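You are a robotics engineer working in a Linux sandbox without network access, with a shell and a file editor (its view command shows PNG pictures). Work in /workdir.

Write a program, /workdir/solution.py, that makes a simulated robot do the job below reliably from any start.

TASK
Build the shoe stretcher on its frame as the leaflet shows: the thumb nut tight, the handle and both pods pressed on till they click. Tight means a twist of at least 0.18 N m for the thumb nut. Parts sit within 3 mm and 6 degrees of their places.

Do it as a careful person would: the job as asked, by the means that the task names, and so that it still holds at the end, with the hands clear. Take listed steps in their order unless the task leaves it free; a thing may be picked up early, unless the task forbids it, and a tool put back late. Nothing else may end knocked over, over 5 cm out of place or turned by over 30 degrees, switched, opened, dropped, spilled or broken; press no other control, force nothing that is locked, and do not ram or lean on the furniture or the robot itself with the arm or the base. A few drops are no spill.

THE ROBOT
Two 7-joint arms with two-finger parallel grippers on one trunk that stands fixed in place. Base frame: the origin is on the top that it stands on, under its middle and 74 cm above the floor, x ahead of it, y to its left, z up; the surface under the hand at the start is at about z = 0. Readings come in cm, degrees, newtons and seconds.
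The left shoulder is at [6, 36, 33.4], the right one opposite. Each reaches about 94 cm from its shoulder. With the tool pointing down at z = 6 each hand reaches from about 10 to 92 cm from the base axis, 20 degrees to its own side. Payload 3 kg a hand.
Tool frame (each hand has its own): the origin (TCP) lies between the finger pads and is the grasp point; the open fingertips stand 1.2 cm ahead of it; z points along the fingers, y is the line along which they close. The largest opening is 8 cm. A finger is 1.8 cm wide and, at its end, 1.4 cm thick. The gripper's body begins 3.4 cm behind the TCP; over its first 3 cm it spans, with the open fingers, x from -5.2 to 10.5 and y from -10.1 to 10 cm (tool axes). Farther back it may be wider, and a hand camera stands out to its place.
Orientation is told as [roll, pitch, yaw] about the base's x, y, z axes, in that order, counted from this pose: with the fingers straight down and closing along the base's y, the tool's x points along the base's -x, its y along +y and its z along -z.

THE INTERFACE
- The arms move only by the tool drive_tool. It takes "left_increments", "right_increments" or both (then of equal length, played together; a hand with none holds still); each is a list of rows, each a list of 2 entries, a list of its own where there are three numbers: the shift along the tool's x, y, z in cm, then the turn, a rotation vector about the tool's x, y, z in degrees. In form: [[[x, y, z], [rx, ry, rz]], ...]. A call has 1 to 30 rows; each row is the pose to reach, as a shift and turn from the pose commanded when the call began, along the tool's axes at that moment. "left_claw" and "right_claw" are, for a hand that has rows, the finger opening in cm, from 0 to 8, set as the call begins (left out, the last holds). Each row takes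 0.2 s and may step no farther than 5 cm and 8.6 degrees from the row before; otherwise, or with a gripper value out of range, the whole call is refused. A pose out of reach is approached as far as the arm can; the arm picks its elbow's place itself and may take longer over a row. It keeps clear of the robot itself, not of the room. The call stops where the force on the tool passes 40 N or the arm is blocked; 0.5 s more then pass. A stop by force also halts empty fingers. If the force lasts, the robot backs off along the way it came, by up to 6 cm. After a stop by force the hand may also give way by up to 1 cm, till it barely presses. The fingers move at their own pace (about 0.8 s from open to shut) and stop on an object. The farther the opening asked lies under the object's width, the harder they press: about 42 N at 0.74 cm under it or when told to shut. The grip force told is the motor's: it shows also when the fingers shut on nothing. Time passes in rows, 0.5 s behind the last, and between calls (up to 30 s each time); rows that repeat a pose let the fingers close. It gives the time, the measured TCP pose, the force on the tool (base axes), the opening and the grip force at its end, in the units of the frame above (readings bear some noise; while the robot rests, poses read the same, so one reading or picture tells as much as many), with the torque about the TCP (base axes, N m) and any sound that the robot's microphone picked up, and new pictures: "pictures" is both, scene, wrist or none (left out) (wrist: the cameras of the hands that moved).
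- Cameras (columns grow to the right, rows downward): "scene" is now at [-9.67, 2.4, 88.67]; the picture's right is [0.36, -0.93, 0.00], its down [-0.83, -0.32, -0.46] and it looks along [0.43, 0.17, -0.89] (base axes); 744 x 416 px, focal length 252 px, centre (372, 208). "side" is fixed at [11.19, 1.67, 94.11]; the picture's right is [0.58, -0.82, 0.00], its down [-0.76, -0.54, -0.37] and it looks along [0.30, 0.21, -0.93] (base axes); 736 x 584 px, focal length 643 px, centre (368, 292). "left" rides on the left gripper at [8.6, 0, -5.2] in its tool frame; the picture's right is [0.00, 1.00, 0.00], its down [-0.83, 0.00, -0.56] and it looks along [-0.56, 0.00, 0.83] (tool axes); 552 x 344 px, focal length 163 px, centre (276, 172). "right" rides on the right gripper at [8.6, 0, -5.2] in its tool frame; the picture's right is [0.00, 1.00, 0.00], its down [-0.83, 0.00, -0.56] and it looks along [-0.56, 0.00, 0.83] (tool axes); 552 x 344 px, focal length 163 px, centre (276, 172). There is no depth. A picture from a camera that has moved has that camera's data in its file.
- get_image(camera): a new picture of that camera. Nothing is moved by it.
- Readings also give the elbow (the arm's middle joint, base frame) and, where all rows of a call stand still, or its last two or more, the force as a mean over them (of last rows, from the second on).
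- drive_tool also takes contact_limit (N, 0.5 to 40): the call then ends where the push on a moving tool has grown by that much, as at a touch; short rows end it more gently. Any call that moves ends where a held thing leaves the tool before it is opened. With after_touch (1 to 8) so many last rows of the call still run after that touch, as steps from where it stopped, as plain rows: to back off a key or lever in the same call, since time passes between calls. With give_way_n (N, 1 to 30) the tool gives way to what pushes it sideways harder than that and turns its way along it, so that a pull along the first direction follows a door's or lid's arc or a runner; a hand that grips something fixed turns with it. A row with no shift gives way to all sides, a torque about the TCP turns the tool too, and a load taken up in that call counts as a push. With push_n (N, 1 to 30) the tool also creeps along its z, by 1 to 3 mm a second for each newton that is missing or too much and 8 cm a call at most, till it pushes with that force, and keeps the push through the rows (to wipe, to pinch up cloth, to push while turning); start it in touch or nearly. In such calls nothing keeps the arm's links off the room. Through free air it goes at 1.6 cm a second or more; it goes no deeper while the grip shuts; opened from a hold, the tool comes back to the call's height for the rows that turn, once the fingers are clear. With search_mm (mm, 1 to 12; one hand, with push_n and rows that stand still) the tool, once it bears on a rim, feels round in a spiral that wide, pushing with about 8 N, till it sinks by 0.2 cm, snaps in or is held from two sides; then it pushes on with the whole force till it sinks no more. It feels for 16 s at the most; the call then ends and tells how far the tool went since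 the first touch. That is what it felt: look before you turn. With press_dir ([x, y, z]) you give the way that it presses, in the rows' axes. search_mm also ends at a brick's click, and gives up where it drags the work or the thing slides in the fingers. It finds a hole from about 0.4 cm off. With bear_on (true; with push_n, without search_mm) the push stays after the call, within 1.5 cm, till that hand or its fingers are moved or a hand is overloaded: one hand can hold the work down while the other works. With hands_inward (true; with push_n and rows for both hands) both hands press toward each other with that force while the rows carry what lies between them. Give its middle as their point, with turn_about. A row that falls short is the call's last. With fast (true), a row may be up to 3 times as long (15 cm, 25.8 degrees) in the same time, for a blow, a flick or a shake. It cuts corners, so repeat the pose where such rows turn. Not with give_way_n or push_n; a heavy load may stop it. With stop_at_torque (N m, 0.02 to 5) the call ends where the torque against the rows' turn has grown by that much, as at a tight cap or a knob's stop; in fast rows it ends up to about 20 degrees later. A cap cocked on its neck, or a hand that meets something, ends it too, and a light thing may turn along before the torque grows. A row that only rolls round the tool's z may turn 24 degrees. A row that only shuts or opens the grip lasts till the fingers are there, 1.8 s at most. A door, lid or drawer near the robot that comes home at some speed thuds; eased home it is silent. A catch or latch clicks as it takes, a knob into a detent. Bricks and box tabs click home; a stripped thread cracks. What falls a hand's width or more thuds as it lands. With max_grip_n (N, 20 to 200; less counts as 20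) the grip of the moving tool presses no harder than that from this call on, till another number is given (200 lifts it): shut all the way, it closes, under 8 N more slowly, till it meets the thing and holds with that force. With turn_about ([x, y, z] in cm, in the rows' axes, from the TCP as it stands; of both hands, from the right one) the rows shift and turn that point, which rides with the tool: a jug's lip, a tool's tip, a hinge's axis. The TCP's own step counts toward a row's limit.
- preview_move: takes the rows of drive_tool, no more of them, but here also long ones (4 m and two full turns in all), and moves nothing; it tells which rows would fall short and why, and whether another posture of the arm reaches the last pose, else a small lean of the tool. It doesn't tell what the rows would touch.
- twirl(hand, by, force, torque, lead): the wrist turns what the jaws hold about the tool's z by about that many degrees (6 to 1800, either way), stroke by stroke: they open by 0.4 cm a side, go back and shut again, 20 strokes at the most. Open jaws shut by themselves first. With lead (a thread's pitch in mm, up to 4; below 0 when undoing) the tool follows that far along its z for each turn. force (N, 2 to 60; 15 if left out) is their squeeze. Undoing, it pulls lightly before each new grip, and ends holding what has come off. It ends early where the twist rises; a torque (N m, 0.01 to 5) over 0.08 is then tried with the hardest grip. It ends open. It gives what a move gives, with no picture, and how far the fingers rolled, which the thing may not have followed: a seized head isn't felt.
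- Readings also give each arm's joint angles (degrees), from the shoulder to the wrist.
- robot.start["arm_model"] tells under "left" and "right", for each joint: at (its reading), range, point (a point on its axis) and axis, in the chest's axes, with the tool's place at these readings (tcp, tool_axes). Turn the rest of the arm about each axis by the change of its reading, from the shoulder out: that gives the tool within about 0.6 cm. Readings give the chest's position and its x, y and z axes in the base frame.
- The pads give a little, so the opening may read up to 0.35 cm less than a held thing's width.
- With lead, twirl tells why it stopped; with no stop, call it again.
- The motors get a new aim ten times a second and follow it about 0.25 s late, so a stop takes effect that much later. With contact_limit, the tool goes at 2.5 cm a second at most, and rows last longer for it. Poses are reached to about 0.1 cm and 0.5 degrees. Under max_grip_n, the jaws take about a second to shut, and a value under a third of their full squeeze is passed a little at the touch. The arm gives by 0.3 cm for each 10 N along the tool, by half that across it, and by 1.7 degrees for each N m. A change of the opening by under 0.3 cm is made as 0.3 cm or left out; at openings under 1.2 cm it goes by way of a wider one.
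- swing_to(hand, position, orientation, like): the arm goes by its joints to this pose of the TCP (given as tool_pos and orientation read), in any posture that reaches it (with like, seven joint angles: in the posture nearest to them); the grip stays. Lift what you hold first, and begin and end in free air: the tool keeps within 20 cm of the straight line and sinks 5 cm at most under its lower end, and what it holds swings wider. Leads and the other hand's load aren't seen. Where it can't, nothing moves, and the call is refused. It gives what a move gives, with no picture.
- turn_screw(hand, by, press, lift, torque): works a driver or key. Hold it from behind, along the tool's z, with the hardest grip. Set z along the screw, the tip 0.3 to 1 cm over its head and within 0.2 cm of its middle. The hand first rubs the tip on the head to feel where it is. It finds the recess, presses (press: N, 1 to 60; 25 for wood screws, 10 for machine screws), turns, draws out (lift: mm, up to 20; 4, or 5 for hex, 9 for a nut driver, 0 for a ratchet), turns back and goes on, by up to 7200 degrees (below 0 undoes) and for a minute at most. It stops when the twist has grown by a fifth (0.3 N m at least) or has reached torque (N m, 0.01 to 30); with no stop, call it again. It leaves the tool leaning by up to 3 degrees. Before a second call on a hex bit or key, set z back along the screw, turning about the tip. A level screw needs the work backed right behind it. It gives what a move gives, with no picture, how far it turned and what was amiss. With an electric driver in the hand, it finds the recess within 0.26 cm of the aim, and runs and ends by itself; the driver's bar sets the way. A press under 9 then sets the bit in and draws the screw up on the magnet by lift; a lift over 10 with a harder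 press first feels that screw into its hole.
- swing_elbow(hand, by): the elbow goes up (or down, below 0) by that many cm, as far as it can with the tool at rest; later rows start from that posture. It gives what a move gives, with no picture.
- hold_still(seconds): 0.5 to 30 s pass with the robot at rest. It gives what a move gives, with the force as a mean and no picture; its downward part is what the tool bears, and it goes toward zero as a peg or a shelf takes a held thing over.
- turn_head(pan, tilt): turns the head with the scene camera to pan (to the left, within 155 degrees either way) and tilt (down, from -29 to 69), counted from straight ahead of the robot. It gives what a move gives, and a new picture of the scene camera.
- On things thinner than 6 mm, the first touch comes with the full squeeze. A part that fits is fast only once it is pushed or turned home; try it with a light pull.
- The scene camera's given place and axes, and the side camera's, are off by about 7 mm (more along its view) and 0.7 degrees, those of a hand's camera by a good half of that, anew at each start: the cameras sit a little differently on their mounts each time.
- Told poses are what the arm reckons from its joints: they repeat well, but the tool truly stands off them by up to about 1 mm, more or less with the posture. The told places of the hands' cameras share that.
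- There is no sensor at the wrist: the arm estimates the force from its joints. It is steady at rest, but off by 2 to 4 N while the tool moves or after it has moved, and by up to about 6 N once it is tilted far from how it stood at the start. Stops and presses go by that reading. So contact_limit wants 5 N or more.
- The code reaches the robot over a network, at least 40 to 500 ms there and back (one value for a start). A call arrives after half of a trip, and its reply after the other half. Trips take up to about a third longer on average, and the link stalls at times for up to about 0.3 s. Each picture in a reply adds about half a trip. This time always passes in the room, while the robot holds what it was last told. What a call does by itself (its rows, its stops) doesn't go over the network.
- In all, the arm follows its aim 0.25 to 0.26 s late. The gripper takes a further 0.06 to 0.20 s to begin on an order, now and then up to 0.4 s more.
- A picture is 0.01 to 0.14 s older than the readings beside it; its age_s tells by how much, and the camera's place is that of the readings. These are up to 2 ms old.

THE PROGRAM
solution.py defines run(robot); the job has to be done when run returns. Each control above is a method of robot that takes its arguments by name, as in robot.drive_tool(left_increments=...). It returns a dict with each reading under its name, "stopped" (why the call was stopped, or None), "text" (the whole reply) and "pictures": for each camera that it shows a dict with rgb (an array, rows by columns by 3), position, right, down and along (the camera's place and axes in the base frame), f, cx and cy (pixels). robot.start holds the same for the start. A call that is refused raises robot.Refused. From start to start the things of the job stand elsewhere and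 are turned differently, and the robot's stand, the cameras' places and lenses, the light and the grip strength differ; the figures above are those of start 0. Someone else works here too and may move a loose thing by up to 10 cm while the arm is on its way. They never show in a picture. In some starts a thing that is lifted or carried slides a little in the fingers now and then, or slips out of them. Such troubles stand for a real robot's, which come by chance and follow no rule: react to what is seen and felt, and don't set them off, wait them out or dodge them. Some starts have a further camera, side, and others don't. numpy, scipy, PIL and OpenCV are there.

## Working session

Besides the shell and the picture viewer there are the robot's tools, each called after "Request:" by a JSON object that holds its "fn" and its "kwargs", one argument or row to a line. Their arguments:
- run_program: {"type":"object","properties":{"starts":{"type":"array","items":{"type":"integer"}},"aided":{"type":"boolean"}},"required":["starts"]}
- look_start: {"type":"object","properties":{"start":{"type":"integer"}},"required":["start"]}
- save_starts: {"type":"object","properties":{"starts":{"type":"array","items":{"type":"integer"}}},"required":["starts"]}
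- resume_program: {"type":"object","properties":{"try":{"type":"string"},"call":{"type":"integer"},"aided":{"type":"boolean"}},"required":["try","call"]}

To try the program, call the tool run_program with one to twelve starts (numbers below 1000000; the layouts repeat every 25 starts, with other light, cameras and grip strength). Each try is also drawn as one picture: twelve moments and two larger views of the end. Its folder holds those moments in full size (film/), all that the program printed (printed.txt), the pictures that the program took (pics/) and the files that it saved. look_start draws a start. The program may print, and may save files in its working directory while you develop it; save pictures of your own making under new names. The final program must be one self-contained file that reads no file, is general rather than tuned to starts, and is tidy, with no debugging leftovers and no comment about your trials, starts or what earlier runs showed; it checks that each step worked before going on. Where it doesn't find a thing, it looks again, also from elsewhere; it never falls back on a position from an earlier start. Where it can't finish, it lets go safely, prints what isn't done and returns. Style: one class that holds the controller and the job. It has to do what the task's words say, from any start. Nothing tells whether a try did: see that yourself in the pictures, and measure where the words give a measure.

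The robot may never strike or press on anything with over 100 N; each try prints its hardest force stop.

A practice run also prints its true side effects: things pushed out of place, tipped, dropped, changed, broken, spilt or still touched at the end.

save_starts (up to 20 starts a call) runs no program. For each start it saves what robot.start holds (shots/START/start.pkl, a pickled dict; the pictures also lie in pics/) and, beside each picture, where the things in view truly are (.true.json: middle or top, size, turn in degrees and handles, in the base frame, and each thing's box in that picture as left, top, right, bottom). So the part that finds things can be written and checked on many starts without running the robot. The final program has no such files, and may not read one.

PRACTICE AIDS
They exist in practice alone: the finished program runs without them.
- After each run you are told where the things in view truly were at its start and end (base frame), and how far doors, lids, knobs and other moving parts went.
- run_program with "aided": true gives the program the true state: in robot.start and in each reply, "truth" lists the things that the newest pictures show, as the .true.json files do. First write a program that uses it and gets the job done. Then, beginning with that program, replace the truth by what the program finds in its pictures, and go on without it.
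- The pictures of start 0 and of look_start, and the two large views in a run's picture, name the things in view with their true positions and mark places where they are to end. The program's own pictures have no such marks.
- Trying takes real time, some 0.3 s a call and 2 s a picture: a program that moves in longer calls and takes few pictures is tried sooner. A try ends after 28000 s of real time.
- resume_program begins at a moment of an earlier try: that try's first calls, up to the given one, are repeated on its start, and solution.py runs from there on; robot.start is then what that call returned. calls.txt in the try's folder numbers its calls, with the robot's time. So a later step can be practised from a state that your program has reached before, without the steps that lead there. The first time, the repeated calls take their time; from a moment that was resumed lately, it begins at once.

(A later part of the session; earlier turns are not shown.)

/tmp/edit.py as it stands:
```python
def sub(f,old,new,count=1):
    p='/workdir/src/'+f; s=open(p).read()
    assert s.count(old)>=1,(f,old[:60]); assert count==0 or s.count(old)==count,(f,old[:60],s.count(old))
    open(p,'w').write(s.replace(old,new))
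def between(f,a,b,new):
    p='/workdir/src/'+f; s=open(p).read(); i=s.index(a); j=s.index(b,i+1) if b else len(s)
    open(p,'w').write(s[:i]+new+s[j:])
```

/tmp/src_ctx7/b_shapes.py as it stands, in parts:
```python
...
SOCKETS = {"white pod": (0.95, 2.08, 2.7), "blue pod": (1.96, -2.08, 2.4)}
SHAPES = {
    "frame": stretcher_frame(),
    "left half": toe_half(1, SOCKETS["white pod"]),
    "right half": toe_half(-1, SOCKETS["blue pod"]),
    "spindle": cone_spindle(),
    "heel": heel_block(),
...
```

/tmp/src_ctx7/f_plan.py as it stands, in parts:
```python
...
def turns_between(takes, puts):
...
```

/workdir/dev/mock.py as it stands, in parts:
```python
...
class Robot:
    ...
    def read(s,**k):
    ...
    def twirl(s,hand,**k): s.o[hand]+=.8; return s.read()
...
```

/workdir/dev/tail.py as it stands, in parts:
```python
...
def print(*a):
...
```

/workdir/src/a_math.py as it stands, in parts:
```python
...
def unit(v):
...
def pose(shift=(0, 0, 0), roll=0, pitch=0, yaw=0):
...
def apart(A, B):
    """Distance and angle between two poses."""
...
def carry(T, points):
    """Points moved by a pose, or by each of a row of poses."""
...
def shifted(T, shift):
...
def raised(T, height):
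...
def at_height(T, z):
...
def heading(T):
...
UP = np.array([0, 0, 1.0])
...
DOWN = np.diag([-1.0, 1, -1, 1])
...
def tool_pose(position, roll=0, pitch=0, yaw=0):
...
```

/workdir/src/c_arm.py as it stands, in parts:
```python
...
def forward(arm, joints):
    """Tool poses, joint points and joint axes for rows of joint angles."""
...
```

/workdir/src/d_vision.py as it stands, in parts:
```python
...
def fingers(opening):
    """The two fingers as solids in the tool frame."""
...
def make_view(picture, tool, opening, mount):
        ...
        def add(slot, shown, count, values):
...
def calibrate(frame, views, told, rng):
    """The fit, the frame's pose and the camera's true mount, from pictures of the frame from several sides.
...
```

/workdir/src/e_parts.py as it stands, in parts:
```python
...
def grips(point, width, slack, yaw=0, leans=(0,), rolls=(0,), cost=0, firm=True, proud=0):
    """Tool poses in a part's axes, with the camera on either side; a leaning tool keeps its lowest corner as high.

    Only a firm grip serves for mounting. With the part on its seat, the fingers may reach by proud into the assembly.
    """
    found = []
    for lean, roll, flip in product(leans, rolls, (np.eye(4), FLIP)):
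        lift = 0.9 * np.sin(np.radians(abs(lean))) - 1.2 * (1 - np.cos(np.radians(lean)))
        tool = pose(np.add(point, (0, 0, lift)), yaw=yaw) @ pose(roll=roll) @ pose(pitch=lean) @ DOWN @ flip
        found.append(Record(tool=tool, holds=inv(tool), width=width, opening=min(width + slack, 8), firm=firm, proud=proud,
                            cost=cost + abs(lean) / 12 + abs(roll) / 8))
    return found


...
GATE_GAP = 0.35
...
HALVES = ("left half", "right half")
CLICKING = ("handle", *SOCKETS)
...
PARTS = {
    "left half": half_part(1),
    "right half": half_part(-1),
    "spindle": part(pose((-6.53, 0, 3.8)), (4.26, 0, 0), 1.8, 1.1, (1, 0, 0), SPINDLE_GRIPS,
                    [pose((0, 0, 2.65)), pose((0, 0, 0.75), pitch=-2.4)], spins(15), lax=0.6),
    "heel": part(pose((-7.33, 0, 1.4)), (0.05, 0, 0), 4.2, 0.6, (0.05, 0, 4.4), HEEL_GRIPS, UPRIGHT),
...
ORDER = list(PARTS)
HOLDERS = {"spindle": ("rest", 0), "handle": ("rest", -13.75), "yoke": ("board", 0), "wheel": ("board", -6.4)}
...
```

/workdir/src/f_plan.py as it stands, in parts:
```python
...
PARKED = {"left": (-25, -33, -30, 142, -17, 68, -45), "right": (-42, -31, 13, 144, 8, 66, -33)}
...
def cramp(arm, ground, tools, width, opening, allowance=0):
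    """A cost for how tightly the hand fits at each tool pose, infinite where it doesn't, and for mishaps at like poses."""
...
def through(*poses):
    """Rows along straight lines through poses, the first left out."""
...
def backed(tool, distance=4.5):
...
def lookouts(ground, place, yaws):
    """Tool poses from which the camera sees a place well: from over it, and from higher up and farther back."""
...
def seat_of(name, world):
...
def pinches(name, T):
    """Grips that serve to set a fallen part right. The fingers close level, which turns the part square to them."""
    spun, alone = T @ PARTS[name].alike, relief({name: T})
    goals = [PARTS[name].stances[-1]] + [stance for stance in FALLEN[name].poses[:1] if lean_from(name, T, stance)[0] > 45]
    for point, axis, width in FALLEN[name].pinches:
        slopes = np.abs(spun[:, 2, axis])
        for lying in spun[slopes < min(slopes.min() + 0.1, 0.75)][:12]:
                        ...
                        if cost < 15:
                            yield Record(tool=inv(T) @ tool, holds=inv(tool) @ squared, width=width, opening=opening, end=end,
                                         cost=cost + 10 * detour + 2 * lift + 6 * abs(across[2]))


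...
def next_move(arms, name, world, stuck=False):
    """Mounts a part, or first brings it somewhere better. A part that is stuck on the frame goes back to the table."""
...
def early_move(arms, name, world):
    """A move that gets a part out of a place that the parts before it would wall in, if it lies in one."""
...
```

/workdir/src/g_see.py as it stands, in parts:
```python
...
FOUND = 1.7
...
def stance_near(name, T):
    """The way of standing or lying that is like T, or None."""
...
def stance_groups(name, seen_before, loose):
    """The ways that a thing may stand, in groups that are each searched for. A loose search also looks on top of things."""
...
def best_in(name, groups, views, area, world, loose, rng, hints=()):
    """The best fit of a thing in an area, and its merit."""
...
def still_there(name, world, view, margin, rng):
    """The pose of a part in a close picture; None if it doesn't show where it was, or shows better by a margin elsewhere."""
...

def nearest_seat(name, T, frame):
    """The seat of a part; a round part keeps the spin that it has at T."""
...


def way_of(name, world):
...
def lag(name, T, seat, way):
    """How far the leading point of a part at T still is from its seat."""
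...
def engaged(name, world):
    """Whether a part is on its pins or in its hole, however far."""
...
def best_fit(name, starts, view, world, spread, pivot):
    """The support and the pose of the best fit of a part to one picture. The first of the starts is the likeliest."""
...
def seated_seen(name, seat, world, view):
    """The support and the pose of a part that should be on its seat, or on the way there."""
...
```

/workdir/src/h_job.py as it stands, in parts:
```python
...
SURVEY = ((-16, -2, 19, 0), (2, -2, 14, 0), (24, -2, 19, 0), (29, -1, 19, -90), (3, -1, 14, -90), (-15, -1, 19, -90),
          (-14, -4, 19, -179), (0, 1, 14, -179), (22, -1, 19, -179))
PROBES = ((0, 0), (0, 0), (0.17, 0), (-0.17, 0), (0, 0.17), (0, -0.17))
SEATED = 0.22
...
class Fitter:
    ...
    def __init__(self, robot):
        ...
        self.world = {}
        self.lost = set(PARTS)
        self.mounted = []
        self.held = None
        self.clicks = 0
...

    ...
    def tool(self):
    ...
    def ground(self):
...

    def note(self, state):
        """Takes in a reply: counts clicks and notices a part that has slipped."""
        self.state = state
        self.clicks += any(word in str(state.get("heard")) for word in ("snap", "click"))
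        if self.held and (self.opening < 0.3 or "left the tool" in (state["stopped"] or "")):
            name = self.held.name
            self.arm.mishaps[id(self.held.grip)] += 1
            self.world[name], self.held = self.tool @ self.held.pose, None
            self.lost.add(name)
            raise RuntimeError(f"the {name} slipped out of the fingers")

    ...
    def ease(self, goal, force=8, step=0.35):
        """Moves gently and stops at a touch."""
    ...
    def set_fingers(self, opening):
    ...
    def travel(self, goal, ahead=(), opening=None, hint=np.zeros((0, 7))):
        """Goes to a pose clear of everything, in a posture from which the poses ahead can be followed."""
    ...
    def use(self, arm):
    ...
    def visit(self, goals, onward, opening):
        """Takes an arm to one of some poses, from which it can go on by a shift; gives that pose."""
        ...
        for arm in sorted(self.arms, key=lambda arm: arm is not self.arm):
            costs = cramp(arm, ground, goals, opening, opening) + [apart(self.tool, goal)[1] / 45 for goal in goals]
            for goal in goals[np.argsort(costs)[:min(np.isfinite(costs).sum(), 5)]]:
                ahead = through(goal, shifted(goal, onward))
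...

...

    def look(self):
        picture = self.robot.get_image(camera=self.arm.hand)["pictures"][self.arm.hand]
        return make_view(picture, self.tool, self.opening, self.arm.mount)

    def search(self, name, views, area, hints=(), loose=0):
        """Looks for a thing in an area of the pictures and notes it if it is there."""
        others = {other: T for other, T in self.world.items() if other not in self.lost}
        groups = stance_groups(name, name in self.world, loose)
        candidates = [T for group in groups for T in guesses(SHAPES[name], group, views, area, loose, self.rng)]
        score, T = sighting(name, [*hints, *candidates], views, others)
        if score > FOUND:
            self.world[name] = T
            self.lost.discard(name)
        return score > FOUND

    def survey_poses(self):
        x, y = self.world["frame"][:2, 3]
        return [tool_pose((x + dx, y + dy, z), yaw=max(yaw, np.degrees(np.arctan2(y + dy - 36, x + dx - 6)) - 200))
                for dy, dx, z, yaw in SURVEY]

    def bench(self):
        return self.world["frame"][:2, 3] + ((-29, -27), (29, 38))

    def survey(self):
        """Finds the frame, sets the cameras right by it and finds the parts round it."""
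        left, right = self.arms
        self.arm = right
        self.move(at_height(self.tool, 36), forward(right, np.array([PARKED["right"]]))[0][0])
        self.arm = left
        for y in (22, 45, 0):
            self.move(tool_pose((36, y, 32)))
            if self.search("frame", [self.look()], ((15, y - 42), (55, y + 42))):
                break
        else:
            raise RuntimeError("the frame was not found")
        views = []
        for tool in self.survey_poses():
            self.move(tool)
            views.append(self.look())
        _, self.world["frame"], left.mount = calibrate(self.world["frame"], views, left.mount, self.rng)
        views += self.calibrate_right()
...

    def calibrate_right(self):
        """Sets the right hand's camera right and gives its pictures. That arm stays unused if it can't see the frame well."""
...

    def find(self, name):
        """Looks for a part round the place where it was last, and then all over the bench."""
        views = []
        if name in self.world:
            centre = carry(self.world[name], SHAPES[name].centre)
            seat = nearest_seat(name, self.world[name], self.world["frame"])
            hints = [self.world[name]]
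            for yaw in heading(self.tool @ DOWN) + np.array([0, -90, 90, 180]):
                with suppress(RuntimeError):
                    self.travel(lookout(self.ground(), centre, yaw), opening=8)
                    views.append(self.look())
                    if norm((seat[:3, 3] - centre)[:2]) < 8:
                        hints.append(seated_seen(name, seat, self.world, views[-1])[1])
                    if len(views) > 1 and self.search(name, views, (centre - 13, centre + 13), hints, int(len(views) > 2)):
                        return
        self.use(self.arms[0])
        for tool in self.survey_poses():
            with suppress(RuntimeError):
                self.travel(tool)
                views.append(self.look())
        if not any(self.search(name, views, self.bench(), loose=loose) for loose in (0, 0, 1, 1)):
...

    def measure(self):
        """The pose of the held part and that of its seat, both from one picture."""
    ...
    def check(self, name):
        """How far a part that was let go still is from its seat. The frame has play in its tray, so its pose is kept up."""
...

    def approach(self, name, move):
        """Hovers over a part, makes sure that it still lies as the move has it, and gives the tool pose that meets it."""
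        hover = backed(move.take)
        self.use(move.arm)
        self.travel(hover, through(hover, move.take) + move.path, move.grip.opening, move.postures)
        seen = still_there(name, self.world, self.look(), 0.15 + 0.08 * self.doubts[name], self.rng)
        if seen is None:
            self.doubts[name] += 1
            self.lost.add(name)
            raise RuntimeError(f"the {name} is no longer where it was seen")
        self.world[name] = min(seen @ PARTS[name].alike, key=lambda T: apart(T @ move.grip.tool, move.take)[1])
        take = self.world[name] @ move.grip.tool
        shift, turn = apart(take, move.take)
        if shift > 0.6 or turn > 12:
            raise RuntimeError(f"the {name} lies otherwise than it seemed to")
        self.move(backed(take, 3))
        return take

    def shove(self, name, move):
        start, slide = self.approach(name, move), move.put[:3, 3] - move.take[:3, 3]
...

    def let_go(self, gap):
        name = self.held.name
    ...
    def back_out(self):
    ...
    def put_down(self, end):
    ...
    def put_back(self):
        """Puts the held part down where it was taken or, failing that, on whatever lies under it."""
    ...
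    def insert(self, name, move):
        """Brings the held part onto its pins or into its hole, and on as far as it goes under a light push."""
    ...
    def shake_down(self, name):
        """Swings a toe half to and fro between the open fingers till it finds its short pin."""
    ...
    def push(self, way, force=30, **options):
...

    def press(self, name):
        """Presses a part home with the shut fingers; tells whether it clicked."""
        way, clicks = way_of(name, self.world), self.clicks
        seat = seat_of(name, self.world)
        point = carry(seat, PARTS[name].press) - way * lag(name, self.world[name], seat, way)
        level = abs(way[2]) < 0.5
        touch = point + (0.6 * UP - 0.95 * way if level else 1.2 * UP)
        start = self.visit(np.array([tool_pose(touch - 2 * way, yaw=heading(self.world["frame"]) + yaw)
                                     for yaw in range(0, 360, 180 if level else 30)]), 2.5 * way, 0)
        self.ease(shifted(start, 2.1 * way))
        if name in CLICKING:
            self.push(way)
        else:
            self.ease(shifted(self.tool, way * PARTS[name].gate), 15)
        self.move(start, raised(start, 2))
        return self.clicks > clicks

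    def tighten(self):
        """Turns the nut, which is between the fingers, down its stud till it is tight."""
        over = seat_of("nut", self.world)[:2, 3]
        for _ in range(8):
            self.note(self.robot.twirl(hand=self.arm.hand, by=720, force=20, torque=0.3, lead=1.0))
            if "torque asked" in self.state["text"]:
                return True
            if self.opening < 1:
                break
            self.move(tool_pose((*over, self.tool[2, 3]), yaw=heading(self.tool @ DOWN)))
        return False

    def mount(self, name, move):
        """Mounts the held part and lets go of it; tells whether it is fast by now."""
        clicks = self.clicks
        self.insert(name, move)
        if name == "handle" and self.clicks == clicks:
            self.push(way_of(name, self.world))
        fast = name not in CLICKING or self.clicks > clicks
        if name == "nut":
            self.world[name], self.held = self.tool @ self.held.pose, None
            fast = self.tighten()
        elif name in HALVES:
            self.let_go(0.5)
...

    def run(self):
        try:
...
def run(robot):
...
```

```bash
cd /workdir; export OMP_NUM_THREADS=1; cat > /tmp/e2.py <<'E'
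exec(open('/tmp/edit.py').read())
f='h_job.py'
sub(f,'''        self.lost = set(PARTS)
        self.mounted = []
''','''        self.lost, self.stuck, self.fast = set(PARTS), set(), set()
        self.leads = {}
        self.mounted = []
''')
sub(f,'''        self.state = state
        self.clicks += any(word in str(state.get("heard")) for word in ("snap", "click"))
''','''        self.state = state
        self.listen(state)
''')
sub(f,'''    def note(self, state):
        """Takes in a reply: counts clicks and notices a part that has slipped."""
''','''    def listen(self, reply):
        self.clicks += any(word in str(reply.get("heard")) for word in ("snap", "click"))

    def note(self, state):
        """Takes in the reply to a move and notices a part that has slipped."""
''')
sub(f,'''            self.arm.mishaps[id(self.held.grip)] += 1
            self.world[name], self.held = self.tool @ self.held.pose, None
            self.lost''','''            self.world[name], self.held = self.tool @ self.held.pose, None
            self.lost''')
sub(f,'''            costs = cramp(arm, ground, goals, opening, opening) + [apart(self.tool, goal)[1] / 45 for goal in goals]
''','''            costs = cramp(arm, ground, goals, opening, opening) + turns_between(self.tool[None], goals)[0] / 45 + goals[:, 2, 3] / 2
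''')
between(f,'    def look(self):','    def calibrate_right','''    def look(self):
        reply = self.robot.get_image(camera=self.arm.hand)
        self.listen(reply)
        return make_view(reply["pictures"][self.arm.hand], self.tool, self.opening, self.arm.mount)

    def peek(self, place, yaws):
        """A list with a picture of a place, taken with one of some headings of the hand; empty if no arm gets there."""
        with suppress(RuntimeError):
            self.visit(lookouts(self.ground(), place, yaws), 0 * UP, 8)
            return [self.look()]
        return []

    def place(self, name, T):
        """Notes where a part is. If it lies on its holder, that and the other part on it have come along."""
        before, self.world[name] = self.world.get(name), T
        self.lost.discard(name)
        if name in HOLDERS and on_holder(name, T):
            holder, old = HOLDERS[name][0], self.world.get(HOLDERS[name][0])
            self.world[holder] = holder_under(name, T, old)
            for other in HOLDERS.keys() & self.world.keys() - {name, *self.mounted}:
                if HOLDERS[other][0] == holder and before is not None and apart(before, T)[0] > 0.8 and on_holder(other, self.world[other]):
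                    self.world[other] = self.world[holder] @ inv(old) @ self.world[other]

    def search(self, name, views, area, hints=(), tries=(0,)):
        """Looks for a thing in an area of the pictures, once for each looseness. A doubtful match is kept as a lead."""
        others, fits = {other: T for other, T in self.world.items() if other not in self.lost}, []
        for loose in tries:
            fits.append(best_in(name, stance_groups(name, name in self.world, loose), views, area, others, loose, self.rng, hints))
            if fits[-1][0] > FOUND - 0.08 * min(self.doubts[name], 4):
                self.place(name, fits[-1][1])
                return True
        self.leads[name] = max(fits, key=lambda fit: fit[0])[1]
        return False

    def bench(self):
        return self.world["frame"][:2, 3] + ((-30, -27), (29, 38))

    def survey(self):
        """Finds the frame, sets the cameras right by it and finds the parts round it."""
        left, right = self.arms
        self.arm = right
        self.move(at_height(self.tool, 36), forward(right, np.array([PARKED["right"]]))[0][0])
        self.arm = left
        for x, y in product((36, 42, 31), (22, 45, 0)):
            self.move(tool_pose((x, y, 32)))
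            if self.search("frame", [self.look()], ((15, y - 42), (55, y + 42))):
                break
            self.doubts["frame"] += y == 0
        else:
            raise RuntimeError("the frame was not found")
        views = []
        for dy, dx, z, yaw in SURVEY:
            x, y = self.world["frame"][:2, 3] + (dx, dy)
            self.move(tool_pose((x, y, z), yaw=max(yaw, np.degrees(np.arctan2(y - 36, x - 6)) - 200)))
            views.append(self.look())
        _, self.world["frame"], left.mount = calibrate(self.world["frame"], views, left.mount, self.rng)
        views += self.calibrate_right()
        for name in ("spindle", "wheel", "handle", "yoke", *HALVES, "heel", "nut", *SOCKETS):
            holder, x = HOLDERS.get(name, (None, 0))
            hints = [self.world[holder] @ pose((x, 0, 0)) @ PARTS[name].stances[0]] if holder in self.world else []
            self.search(name, views, self.bench(), hints, (0, 0, 0))

''')
between(f,'    def find(self, name):','    def measure(self):','''    def find(self, name):
        """Looks for a part from several sides of the place where it seemed to be, and then all over the bench."""
        views, lead = [], self.leads.pop(name, self.world.get(name))
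        centre, hints = carry(lead, SHAPES[name].centre), [lead]
        seat = nearest_seat(name, lead, self.world["frame"])
        for yaw in heading(self.tool @ DOWN) + np.array([0, -90, 90, 180]):
            for view in self.peek(centre, yaw + np.array([0, -30, 30])):
                views.append(view)
                if norm((seat[:3, 3] - centre)[:2]) < 8:
                    hints.append(seated_seen(name, seat, self.world, view)[1])
                if len(views) > 1 and self.search(name, views, (centre - 13, centre + 13), hints, [int(len(views) > 2)]):
                    return
        low, high = self.bench()
        for shares in SWEEP:
            views += self.peek(np.r_[low + (high - low) * self.rng.normal(shares, 0.04), 0], np.arange(0, 360, 45))
        if not self.search(name, views, self.bench(), hints, (0, 0, 1, 1)):
            self.doubts[name] += 1
            raise RuntimeError(f"the {name} was not found")

''')
sub(f,'''        before, self.world[name] = self.world.get(name), T
        self.lost.discard(name)
''','''        before, self.world[name] = self.world.get(name), T
        self.lost.discard(name)
        self.leads.pop(name, None)
''')
sub(f,'PROBES = (','SWEEP = ((0.2, 0.2), (0.2, 0.5), (0.2, 0.8), (0.5, 0.8), (0.8, 0.8), (0.75, 0.5), (0.8, 0.2), (0.5, 0.2))\nPROBES = (')
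between(f,'    def approach(self','    def shove(self','''    def approach(self, name, move):
        """Hovers over a part and gives the tool pose that meets it, or None if it no longer lies as the move has it."""
        hover = backed(move.take)
        self.use(move.arm)
        self.travel(hover, through(hover, move.take) + move.path, move.grip.opening, move.postures)
        seen = still_there(name, self.world, self.look(), 0.15 + 0.08 * self.doubts[name], self.rng)
        if seen is None:
            self.doubts[name] += 1
            self.lost.add(name)
            return None
        self.world[name] = min(seen @ PARTS[name].alike, key=lambda T: apart(T @ move.grip.tool, move.take)[1])
        take = self.world[name] @ move.grip.tool
        shift, turn = apart(take, move.take)
        if shift > 0.6 or turn > 12:
            return None
        self.move(backed(take, 3))
        return take

''')
between(f,'    def shove(self','    def let_go(self','''    def shove(self, name, move, start):
        slide = move.put[:3, 3] - move.take[:3, 3]
        self.lost.add(name)
        clear = self.ease(start)
        if clear:
            self.ease(shifted(start, slide), 12)
            self.world[name] = move.end
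            self.move(shifted(self.tool, -0.4 * unit(slide)))
        self.back_out()
        if not clear:
            raise RuntimeError(f"the fingers did not get behind the {name}")

    def pick(self, name, grip, take):
        """Takes hold of a part; one that is stuck on the frame is drawn off."""
        if self.ease(take, 10) or apart(self.tool, take)[0] < 0.35:
            self.set_fingers(0)
        if not max(grip.width - 0.7, 0.3) < self.opening < grip.width + grip.play:
            self.set_fingers(grip.opening)
            self.back_out()
            self.lost.add(name)
            raise RuntimeError(f"the {name} did not come between the fingers")
        _, T = best_fit(name, [take @ grip.holds], self.look(), self.world, (0.15, 0.15, 0.04, 1.5, 1.5, 4), None)
        self.held = Record(name=name, grip=grip, origin=take @ grip.holds, pose=inv(self.tool) @ T)
        if name in self.stuck:
            self.stuck.remove(name)
            self.ease(shifted(self.tool, -way_of(name, self.world) * (PARTS[name].gate + GATE_GAP)), 15)

''')
sub(f,'''        self.arm.mishaps[id(self.held.grip)] += 1
        self.lost.add(name)
        with suppress''','''        self.lost.add(name)
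        with suppress''')
between(f,'    def press(self','    def run(self','''    def press(self, name):
        """Presses a part home with the shut fingers."""
        way, clicks = way_of(name, self.world), self.clicks
        seat = seat_of(name, self.world)
        point = carry(seat, PARTS[name].press) - way * lag(name, self.world[name], seat, way)
        level = abs(way[2]) < 0.5
        touch = point + (0.6 * UP - 0.95 * way if level else 1.2 * UP)
        start = self.visit(np.array([tool_pose(touch - 2 * way, yaw=heading(self.world["frame"]) + yaw)
                                     for yaw in range(0, 360, 180 if level else 30)]), 2.5 * way, 0)
        self.ease(shifted(start, 2.1 * way))
        if name in CLICKING:
            self.push(way)
        else:
            self.ease(shifted(self.tool, way * PARTS[name].gate), 15)
        self.move(start, raised(start, 2))
        if self.clicks > clicks:
            self.fast.add(name)

    def tighten(self):
        """Turns the nut, which is between the fingers, down its stud. The twist counts only with the fingers clear of the pins."""
        over = seat_of("nut", self.world)[:3, 3] + 1.25 * UP
        for _ in range(8):
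            self.note(self.robot.twirl(hand=self.arm.hand, by=720, force=20, torque=0.3, lead=1.0))
            if "torque asked" in self.state["text"] and self.tool[2, 3] > over[2] - 0.42:
                self.fast.add("nut")
            if "nut" in self.fast or self.opening < 1:
                break
            self.set_fingers(3.7)
            self.move(tool_pose(over, yaw=heading(self.tool @ DOWN)))

    def mount(self, name, move):
        """Mounts the held part and lets go of it."""
        clicks = self.clicks
        self.insert(name, move)
        if name == "handle" and self.clicks == clicks:
            self.push(way_of(name, self.world))
        if self.clicks > clicks:
            self.fast.add(name)
        if name == "nut":
            self.world[name], self.held = self.tool @ self.held.pose, None
            self.tighten()
        elif name in HALVES:
            self.let_go(0.5)
            self.shake_down(name)
        else:
            self.let_go(0.7)
        self.back_out()

    def home(self, name):
        """Whether a part is home: a click tells that, else the picture does, and the nut has to be tight as well."""
        if name in CLICKING:
            return name in self.fast or self.check(name) is None
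        return self.check(name) < SEATED and (name != "nut" or name in self.fast)

    def finish(self, name):
        """Presses or turns a part that is on its way till it is home."""
        for remaining in range(3, -1, -1):
            if self.home(name):
                self.world[name] = nearest_seat(name, self.world[name], self.world["frame"])
                self.mounted.append(name)
                return
            if remaining and name == "nut":
                grip = PARTS[name].grips[0]
                goal = self.visit(backed(self.world[name] @ PARTS[name].alike @ grip.tool, 4.9), -4.5 * UP, grip.opening)
                self.fast.discard(name)
                self.ease(backed(goal, -4.5))
                self.tighten()
                self.back_out()
            elif remaining:
                self.press(name)
        self.lost.add(name)
        if name != "nut":
            self.stuck.add(name)
        raise RuntimeError(f"the {name} would not go home")

    # ------------------------------------------------------------ the job

    def carry_out(self, name, move):
        """Shoves a part, or takes it and mounts it or puts it down elsewhere. If that fails, it goes back where it was."""
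        try:
            take = self.approach(name, move)
            if take is None:
                print(f"The {name} does not lie where it seemed to.")
            elif move.kind == "shove":
                self.shove(name, move, take)
            else:
                self.pick(name, move.grip, take)
                self.mount(name, move) if move.kind == "mount" else self.put_down(move.end)
                if move.kind == "right":
                    self.lost.add(name)
            return take is not None
        except RuntimeError:
            move.arm.mishaps.append(move.take)
            if self.held:
                move.arm.mishaps.append(move.put)
                self.put_back()
            raise

    def bring_on(self, name):
        if name in self.lost:
            self.find(name)
        if not engaged(name, self.world):
            self.stuck.discard(name)
        if name in self.stuck or not engaged(name, self.world):
            move = next_move(self.arms, name, self.world, name in self.stuck)
            if not move:
                self.lost.add(name)
                self.stuck.discard(name)
                raise RuntimeError(f"there is no way to take the {name}")
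            if not self.carry_out(name, move) or move.kind != "mount":
                return
        self.finish(name)

    def prepare(self, name):
        """Makes sure of a part's place, and takes a small part out of a place that the assembly would wall in."""
        for _ in range(4):
            try:
                if name in self.lost:
                    self.find(name)
                move = name in ("heel", "nut", *SOCKETS) and early_move(self.arms, name, self.world)
                if not move or (self.carry_out(name, move) and move.kind == "stage"):
                    return
            except RuntimeError as trouble:
                print(f"Trying again: {trouble}.")

    def work(self):
        self.survey()
        for name in sorted(ORDER, key=lambda name: name not in self.lost):
            self.prepare(name)
        for name in ORDER:
            for _ in range(16):
                try:
                    self.bring_on(name)
                except RuntimeError as trouble:
                    print(f"Trying again: {trouble}.")
                if name in self.mounted:
                    break
            else:
                raise RuntimeError(f"the {name} could not be mounted")

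''')
sub(f,'''            return name in self.fast or self.check(name) is None
''','''            if name not in self.fast:
                self.check(name)
            return name in self.fast
''')
sub('e_parts.py','firm=firm, proud=proud,\n                            cost=cost','firm=firm, proud=proud,\n                            play=0.05 + 0.05 * width if firm else 0.7, cost=cost')
sub('f_plan.py','''width=width, opening=opening, end=end,
                                         cost=''','''width=width, opening=opening, play=0.7,
                                         end=end, cost=''')
sub('g_see.py','def nearest_seat','''def on_holder(name, T):
    return (stance := stance_near(name, T)) is not None and abs(stance[2, 3] - PARTS[name].stances[0][2, 3]) < 0.1


def holder_under(name, T, before):
    """The pose of the holder that a part lies on. The wheel fits either way round, so the frame's side of the bench decides."""
    flat = pose((*T[:2, 3], 0), yaw=heading(T))
    return flat @ pose((-HOLDERS[name][1], 0, 0))


def nearest_seat''')
E
python /tmp/e2.py
```

```text
(no output)
```

```bash
cd /workdir; ls; wc -l src/*.py; cat mk.sh; cat src/a_math.py src/b_shapes.py
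```

```text
__pycache__
dev
mk.sh
pics
runs
shots
solution.py
src
start0
t_truth.py
  100 src/a_math.py
  171 src/b_shapes.py
   73 src/c_arm.py
  311 src/d_vision.py
  112 src/e_parts.py
  406 src/f_plan.py
  165 src/g_see.py
  561 src/h_job.py
 1899 total
#!/bin/bash
# mk.sh [dev [extra]] : builds solution.py
cd /workdir; cat src/[a-y]_*.py > solution.py
[ -n "$1" ] && cat dev/tail.py $2 >> solution.py
python -m py_compile solution.py && wc -l solution.py
"""Builds the shoe stretcher on its frame with two arms and their hand cameras.

Lengths are in cm, angles in degrees. A pose is a 4 x 4 matrix. Every part is a small mesh; it is
found and measured by matching the edges of that mesh with the pictures.
"""
from collections import Counter
from contextlib import suppress
from itertools import islice, product
from types import SimpleNamespace as Record

import cv2
import numpy as np
from numpy.linalg import inv, norm
from scipy.spatial.transform import Rotation


# ---------------------------------------------------------------- poses

def unit(v):
    return v / (norm(v, axis=-1, keepdims=True) + 1e-12)


def pose(shift=(0, 0, 0), roll=0, pitch=0, yaw=0):
    T = np.eye(4)
    T[:3, :3] = Rotation.from_euler("xyz", [roll, pitch, yaw], degrees=True).as_matrix()
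    T[:3, 3] = shift
    return T


def nudge(step):
    """The pose of a shift and a rotation vector."""
    T = np.eye(4)
    T[:3, :3] = Rotation.from_rotvec(step[3:], degrees=True).as_matrix()
    T[:3, 3] = step[:3]
    return T


def step_of(T):
    return np.r_[T[:3, 3], Rotation.from_matrix(T[:3, :3]).as_rotvec(degrees=True)]


def apart(A, B):
    """Distance and angle between two poses."""
    step = step_of(inv(A) @ B)
    return norm(step[:3]), norm(step[3:])


def turns_between(As, Bs):
    """The angles between all poses of one row and all of another."""
    return np.degrees(np.arccos(np.clip((np.einsum("aij,bij->ab", As[:, :3, :3], Bs[:, :3, :3]) - 1) / 2, -1, 1)))


def carry(T, points):
    """Points moved by a pose, or by each of a row of poses."""
    shift = T[:3, 3] if T.ndim == 2 else T[:, None, :3, 3]
    return np.asarray(points, float) @ T[..., :3, :3].swapaxes(-1, -2) + shift


def shifted(T, shift):
    T = T.copy()
    T[..., :3, 3] += shift
    return T


def raised(T, height):
    return shifted(T, (0, 0, height))


def at_height(T, z):
    return raised(T, z - T[2, 3])


def heading(T):
    return np.degrees(np.arctan2(T[1, 0], T[0, 0]))


def levelled(T, before, after):
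    """T turned by the least angle that takes one direction of the base frame to another."""
    axis = np.cross(before, after)
    turned = nudge(np.r_[0, 0, 0, unit(axis) * np.degrees(np.arctan2(norm(axis), before @ after))]) @ T
    turned[:3, 3] = T[:3, 3]
    return turned


def line(A, B, cm, degrees):
    """Poses from A (left out) to B in even steps no longer than those given."""
    step = step_of(inv(A) @ B)
    count = int(np.ceil(max(norm(step[:3]) / cm, norm(step[3:]) / degrees, 1e-3)))
    return [A @ nudge(step * (i + 1) / count) for i in range(count)]


UP = np.array([0, 0, 1.0])
UPRIGHT = np.eye(4)[None]
DOWN = np.diag([-1.0, 1, -1, 1])
FLIP = np.diag([-1.0, -1, 1, 1])


def tool_pose(position, roll=0, pitch=0, yaw=0):
    return pose(position, roll, pitch, yaw) @ DOWN



# ---------------------------------------------------------------- meshes

def lathe(profile, at=(0, 0, 0), sides=16):
    """Rings round z from pairs of radius and height."""
    angle = np.arange(sides) * 2 * np.pi / sides
    return np.array([np.c_[r * np.cos(angle), r * np.sin(angle), np.full(sides, z)] for r, z in profile]) + at


def along_x(rings):
    return rings[..., [2, 0, 1]]


def prism(outline, low, high):
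    return np.array([np.c_[outline, np.full(len(outline), z)] for z in (low, high)], float)


def box(x0, x1, y0, y1, z0, z1):
    return prism([(x0, y0), (x1, y0), (x1, y1), (x0, y1)], z0, z1)


def mirrored(xs, ys):
    return np.r_[np.c_[xs, ys], np.c_[xs, np.negative(ys)][::-1]]


def rim(x, y, z, radius, slope=(0, 0)):
    """The mouth of a hole that opens upward."""
    ring = lathe([(radius, 0)])[0]
    ring[:, 2] = ring[:, :2] @ slope
    return ring + (x, y, z)


def faces(rings):
    """Triangles of a closed stack of rings, and its edges, each with its ends and the normals on both sides."""
    ends = [np.broadcast_to(ring.mean(0), ring.shape)[None] for ring in (rings[0], rings[-1])]
    grid = np.concatenate([ends[0], rings, ends[1]])
    turn = np.roll(grid, -1, 1)
    area = np.cross(turn[1:] - grid[:-1], grid[1:] - turn[:-1])
    out = 1 if (area * grid[1:]).sum() > 0 else -1
    normal = out * unit(area)
    triangles = [np.stack(corners[::out], 2).reshape(-1, 3, 3)
                 for corners in ((grid[:-1], turn[:-1], turn[1:]), (grid[:-1], turn[1:], grid[1:]))]
    edges = [np.stack(edge, 2).reshape(-1, 4, 3)
             for edge in ((grid[1:-1], turn[1:-1], normal[:-1], normal[1:]),
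                          (grid[1:-2], grid[2:-1], normal[1:-1], np.roll(normal, 1, 1)[1:-1]))]
    return np.concatenate(triangles), np.concatenate(edges)


def edge_samples(edges, is_rim, spacing):
    """Points along edges, with the planes on both sides and how squarely both must face an eye to show a crease."""
    length = norm(edges[:, 1] - edges[:, 0], axis=1)
    count = np.ceil(length / spacing - 1e-3).astype(int)
    share = np.concatenate([(np.arange(n) + 0.5) / n for n in count if n])[:, None]
    start, end, left, right = np.repeat(edges, count, 0).transpose(1, 0, 2)
    point, is_rim = start + share * (end - start), np.repeat(is_rim, count)
    planes = [np.float32(np.c_[normal, -(normal * point).sum(1)].T) for normal in (left, right)]
    return Record(point=point, tangent=unit(end - start), length=np.repeat(length / np.maximum(count, 1), count),
                  left=planes[0], right=planes[1], is_rim=is_rim,
                  least=np.float32(np.select([is_rim, (left * right).sum(1) < 0.55], [0.3, 0.1], 9)))


def skin(triangles, spacing):
    """Points spread evenly over triangles, and their normals."""
    area = np.cross(triangles[:, 1] - triangles[:, 0], triangles[:, 2] - triangles[:, 0])
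    total = np.cumsum(norm(area, axis=1)) / 2
    which = np.searchsorted(total, np.arange(spacing ** 2 / 2, total[-1], spacing ** 2))
    a, b = np.outer([0.7548776662, 0.5698402910], np.arange(len(which))) % 1
    a, b = np.where(a + b > 1, [1 - a, 1 - b], [a, b])
    return np.einsum("in,nij->nj", [1 - a - b, a, b], triangles[which]), unit(area[which])


def mesh(painted, rims=(), bulk=()):
    """A thing made of solids, listed by paint. Bulk hides things and is in the way, but is not matched."""
    solids = [(paint, *faces(rings)) for paint, group in painted.items() for rings in group]
    edges = [solid[2] for solid in solids]
    plain = sum(map(len, edges))
    for ring in rims:
        turn = np.roll(ring, -1, 0)
        normal = np.broadcast_to(unit(np.cross(ring - ring.mean(0), turn - ring).sum(0)), ring.shape)
        edges.append(np.stack([ring, turn, normal, normal], 1))
    edges = np.concatenate(edges)
    is_rim = np.arange(len(edges)) >= plain
    triangles = np.concatenate([solid[1] for solid in solids] + [faces(rings)[0] for rings in bulk])
    triangles = triangles[norm(np.cross(*np.diff(triangles, axis=1).transpose(1, 0, 2)), axis=1) > 1e-6]
    low, high = triangles.min((0, 1)), triangles.max((0, 1))
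    size = norm(high - low)
    coats = {paint: skin(np.concatenate([s[1] for s in solids if s[0] == paint]), 0.3 * size ** 0.55) for paint in painted}
    fine = edge_samples(edges, is_rim, 0.35)
    return Record(triangles=triangles, fine=fine, coarse=edge_samples(edges, is_rim, 0.5 + size / 16), coats=coats,
                  cloud=np.r_[skin(triangles, 0.16)[0], fine.point], hull=np.r_[skin(triangles, 0.7)[0], fine.point[fine.least < 1]],
                  centre=(low + high) / 2, half=(high - low) / 2, radius=size / 2)


# ---------------------------------------------------------------- the things of the job

def toe_half(side, socket):
    """x runs toward the toe, y from the inner face. The sections are quarters of rounded ovals, cut off at the top."""
    top = 4.4
    xs = np.array([-6.99, -5.8, -4.27, -3, -1.7, -0.8, 0.3, 1.8, 3.2, 4.5, 5.6, 6.4, 6.97])
    heights = [6.41, 5.83, 5.48, 4.97, 4.44, 3.96, 3.49, 3.07, 2.76, 2.53, 2.34, 2.08, 1.7]
    widths = [2.37, 2.45, 2.95, 3.31, 3.64, 3.79, 3.8, 3.67, 3.46, 2.92, 2.3, 1.57, 0.76]
    setbacks = [0, 0, 0, 0.14, 0.28, 0.34, 0.37, 0.36, 0.34, 0.25, 0.11, 0, 0]
    powers = 2 / np.interp(xs, [-7, -1.7, 2], [2.21, 2.45, 2.8])
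    chamfers = np.interp(xs, [-7, -4.27], [0.7, 0])
    rings = []
    for x, height, width, setback, power, inner in zip(xs, heights, widths, setbacks, powers, chamfers):
        angle = np.linspace(0, min(np.arcsin(min(top / height, 1) ** (1 / power)), 1.35), 8)
        rings.append(np.c_[np.full(10, x), side * np.r_[inner, width * np.cos(angle) ** power, inner + setback],
                           np.r_[0, height * np.sin(angle) ** power, min(height, top)]])
    rims = [rim(-4.44, side * 1.18, top, 0.33), rim(4.16, side * 0.89, 2.54, 0.32, (-0.18, -0.14 * side)), rim(*socket, 0.28)]
    return mesh({"wood": [np.array(rings)]}, rims)


def heel_block():
    bottom = mirrored([2.83, 0.98, -0.52, -1.66, -2.41, -2.69], [2.81, 2.83, 2.7, 2.18, 1.36, 0.42])
    top = mirrored([2.85, 1.11, -0.27, -1.3, -1.88, -2.16], [2.32, 2.4, 2.3, 1.89, 1.25, 0.48])
    body = np.array([np.c_[bottom, np.zeros(12)], np.c_[top, np.full(12, 4.4)]])
    slot = np.array([(2.84, -0.5, 0), (2.84, 0.5, 0), (2.84, 0.5, 2.9), (2.84, -0.5, 2.9)])
    return mesh({"wood": [body]}, [rim(0.05, y, 4.4, 0.32) for y in (-1.3, 1.3)] + [slot])


def stretcher_frame():
    """x runs toward the toe; the origin lies on the table under the middle of the plate."""
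    def pin(x, y, top, radius=0.275):
        return lathe([(radius, 1.4), (radius, top - 0.2), (0.1, top)], (x, y, 0), 12)

    steel = [box(-11.55, 11.55, -2.08, 2.08, 1.1, 1.4), pin(4.12, 0, 6.9, 0.29)]
    tray = [box(-12.8, 12.8, -3.3, 3.3, 0, 1)]
    for side in (-1, 1):
        steel += [pin(-7.28, 1.3 * side, 5.6), pin(1.92, 1.6 * side, 6.3), pin(10.5, 1.3 * side, 3.1)]
        tray += [box(-10.65, 10.65, 2.15 * side, 3.3 * side, 1, 1.38), box(11.6 * side, 12.8 * side, -2.95, 2.95, 1, 1.38)]
    for x in (-11.18, -2.27):
        prong = np.array([(0.45, 3.4), (1.09, 3.4), (1.09, 4.8), (0.69, 4.8), (0.45, 4.35)])
        steel += [box(x - 0.3, x + 0.3, -1.09, 1.09, 1.4, 3.4)]
        steel += [along_x(prism(prong * (side, 1), x - 0.3, x + 0.3)) for side in (-1, 1)]
    return mesh({"steel": steel}, bulk=tray)


def cone_spindle():
    shaft = [(0.24, -8.35), (0.39, -8.1), (0.39, 3.55), (0.79, 3.55), (0.79, 3.85), (0.39, 3.85),
             (0.39, 4.67), (0.79, 4.67), (0.79, 5), (0.39, 5), (0.39, 5.5)]
    return mesh({"steel": [along_x(lathe(shaft))], "brass": [along_x(lathe([(0.94, 5.5), (0.98, 5.76), (0.29, 8.45)]))]})


def round_part(paint, profile, bores=()):
    """x runs the way that the part is pushed on. Bores: pairs of radius and x."""
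    rims = [along_x(rim(0, 0, x, radius))[::int(np.sign(x))] for radius, x in bores]
    return mesh({paint: [along_x(lathe(profile, sides=20))]}, rims)


POD = [(0.15, -1.14), (0.46, -1.05), (0.68, -0.86), (0.8, -0.57), (0.79, 0.27), (0.25, 0.27), (0.25, 1), (0.13, 1.16)]
SOCKETS = {"white pod": (0.95, 2.08, 2.7), "blue pod": (1.96, -2.08, 2.4)}
SHAPES = {
    "frame": stretcher_frame(),
    "left half": toe_half(1, SOCKETS["white pod"]),
    "right half": toe_half(-1, SOCKETS["blue pod"]),
    "spindle": cone_spindle(),
    "heel": heel_block(),
    "yoke": mesh({"steel": [prism(mirrored([-1.91, -0.52, 1.93], [2.24, 2.26, 0.69]), -0.15, 0.15)]},
                 [rim(-1.14, 1.6, 0.15, 0.325), rim(-1.14, -1.6, 0.15, 0.325), rim(1.06, 0, 0.15, 0.34)]),
    "nut": round_part("brass", [(1.27, -0.7), (1.27, 0.26), (0.66, 0.26), (0.66, 0.7)], [(0.3, -0.7), (0.3, 0.7)]),
    "wheel": round_part("red", [(1.92, -0.7), (1.92, 0.7)], [(0.45, -0.7), (0.45, 0.7)]),
    "handle": round_part("black", [(0.5, -2.31), (0.92, -2.16), (1.15, -1.98), (1.23, -1.75), (1.23, 2.33)], [(0.41, 2.33)]),
    "white pod": round_part("white", POD),
    "blue pod": round_part("blue", POD),
    "rest": mesh({"wood": [box(-16.7, 9.4, -2.6, 2.6, 0, 0.4), box(-14.5, -12.1, -1.6, 1.6, 0.4, 2.1)]
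                  + [box(*span, -0.8, 0.8, 0.4, 2.3) for span in ((-6.6, -5.6), (1.9, 2.9), (6.4, 7.2))]}),
    "board": mesh({"wood": [box(-8.9, 16.1, -3, 3, 0, 0.4), box(-7.5, -5.3, -1.3, 1.3, 0.4, 2), box(-1, 0.6, -0.8, 0.8, 0.4, 1.6)]
                   + [lathe([(0.7, 0.4), (0.7, 2.1)], (x, 0, 0)) for x in (9.6, 14.2)]}),
}
```

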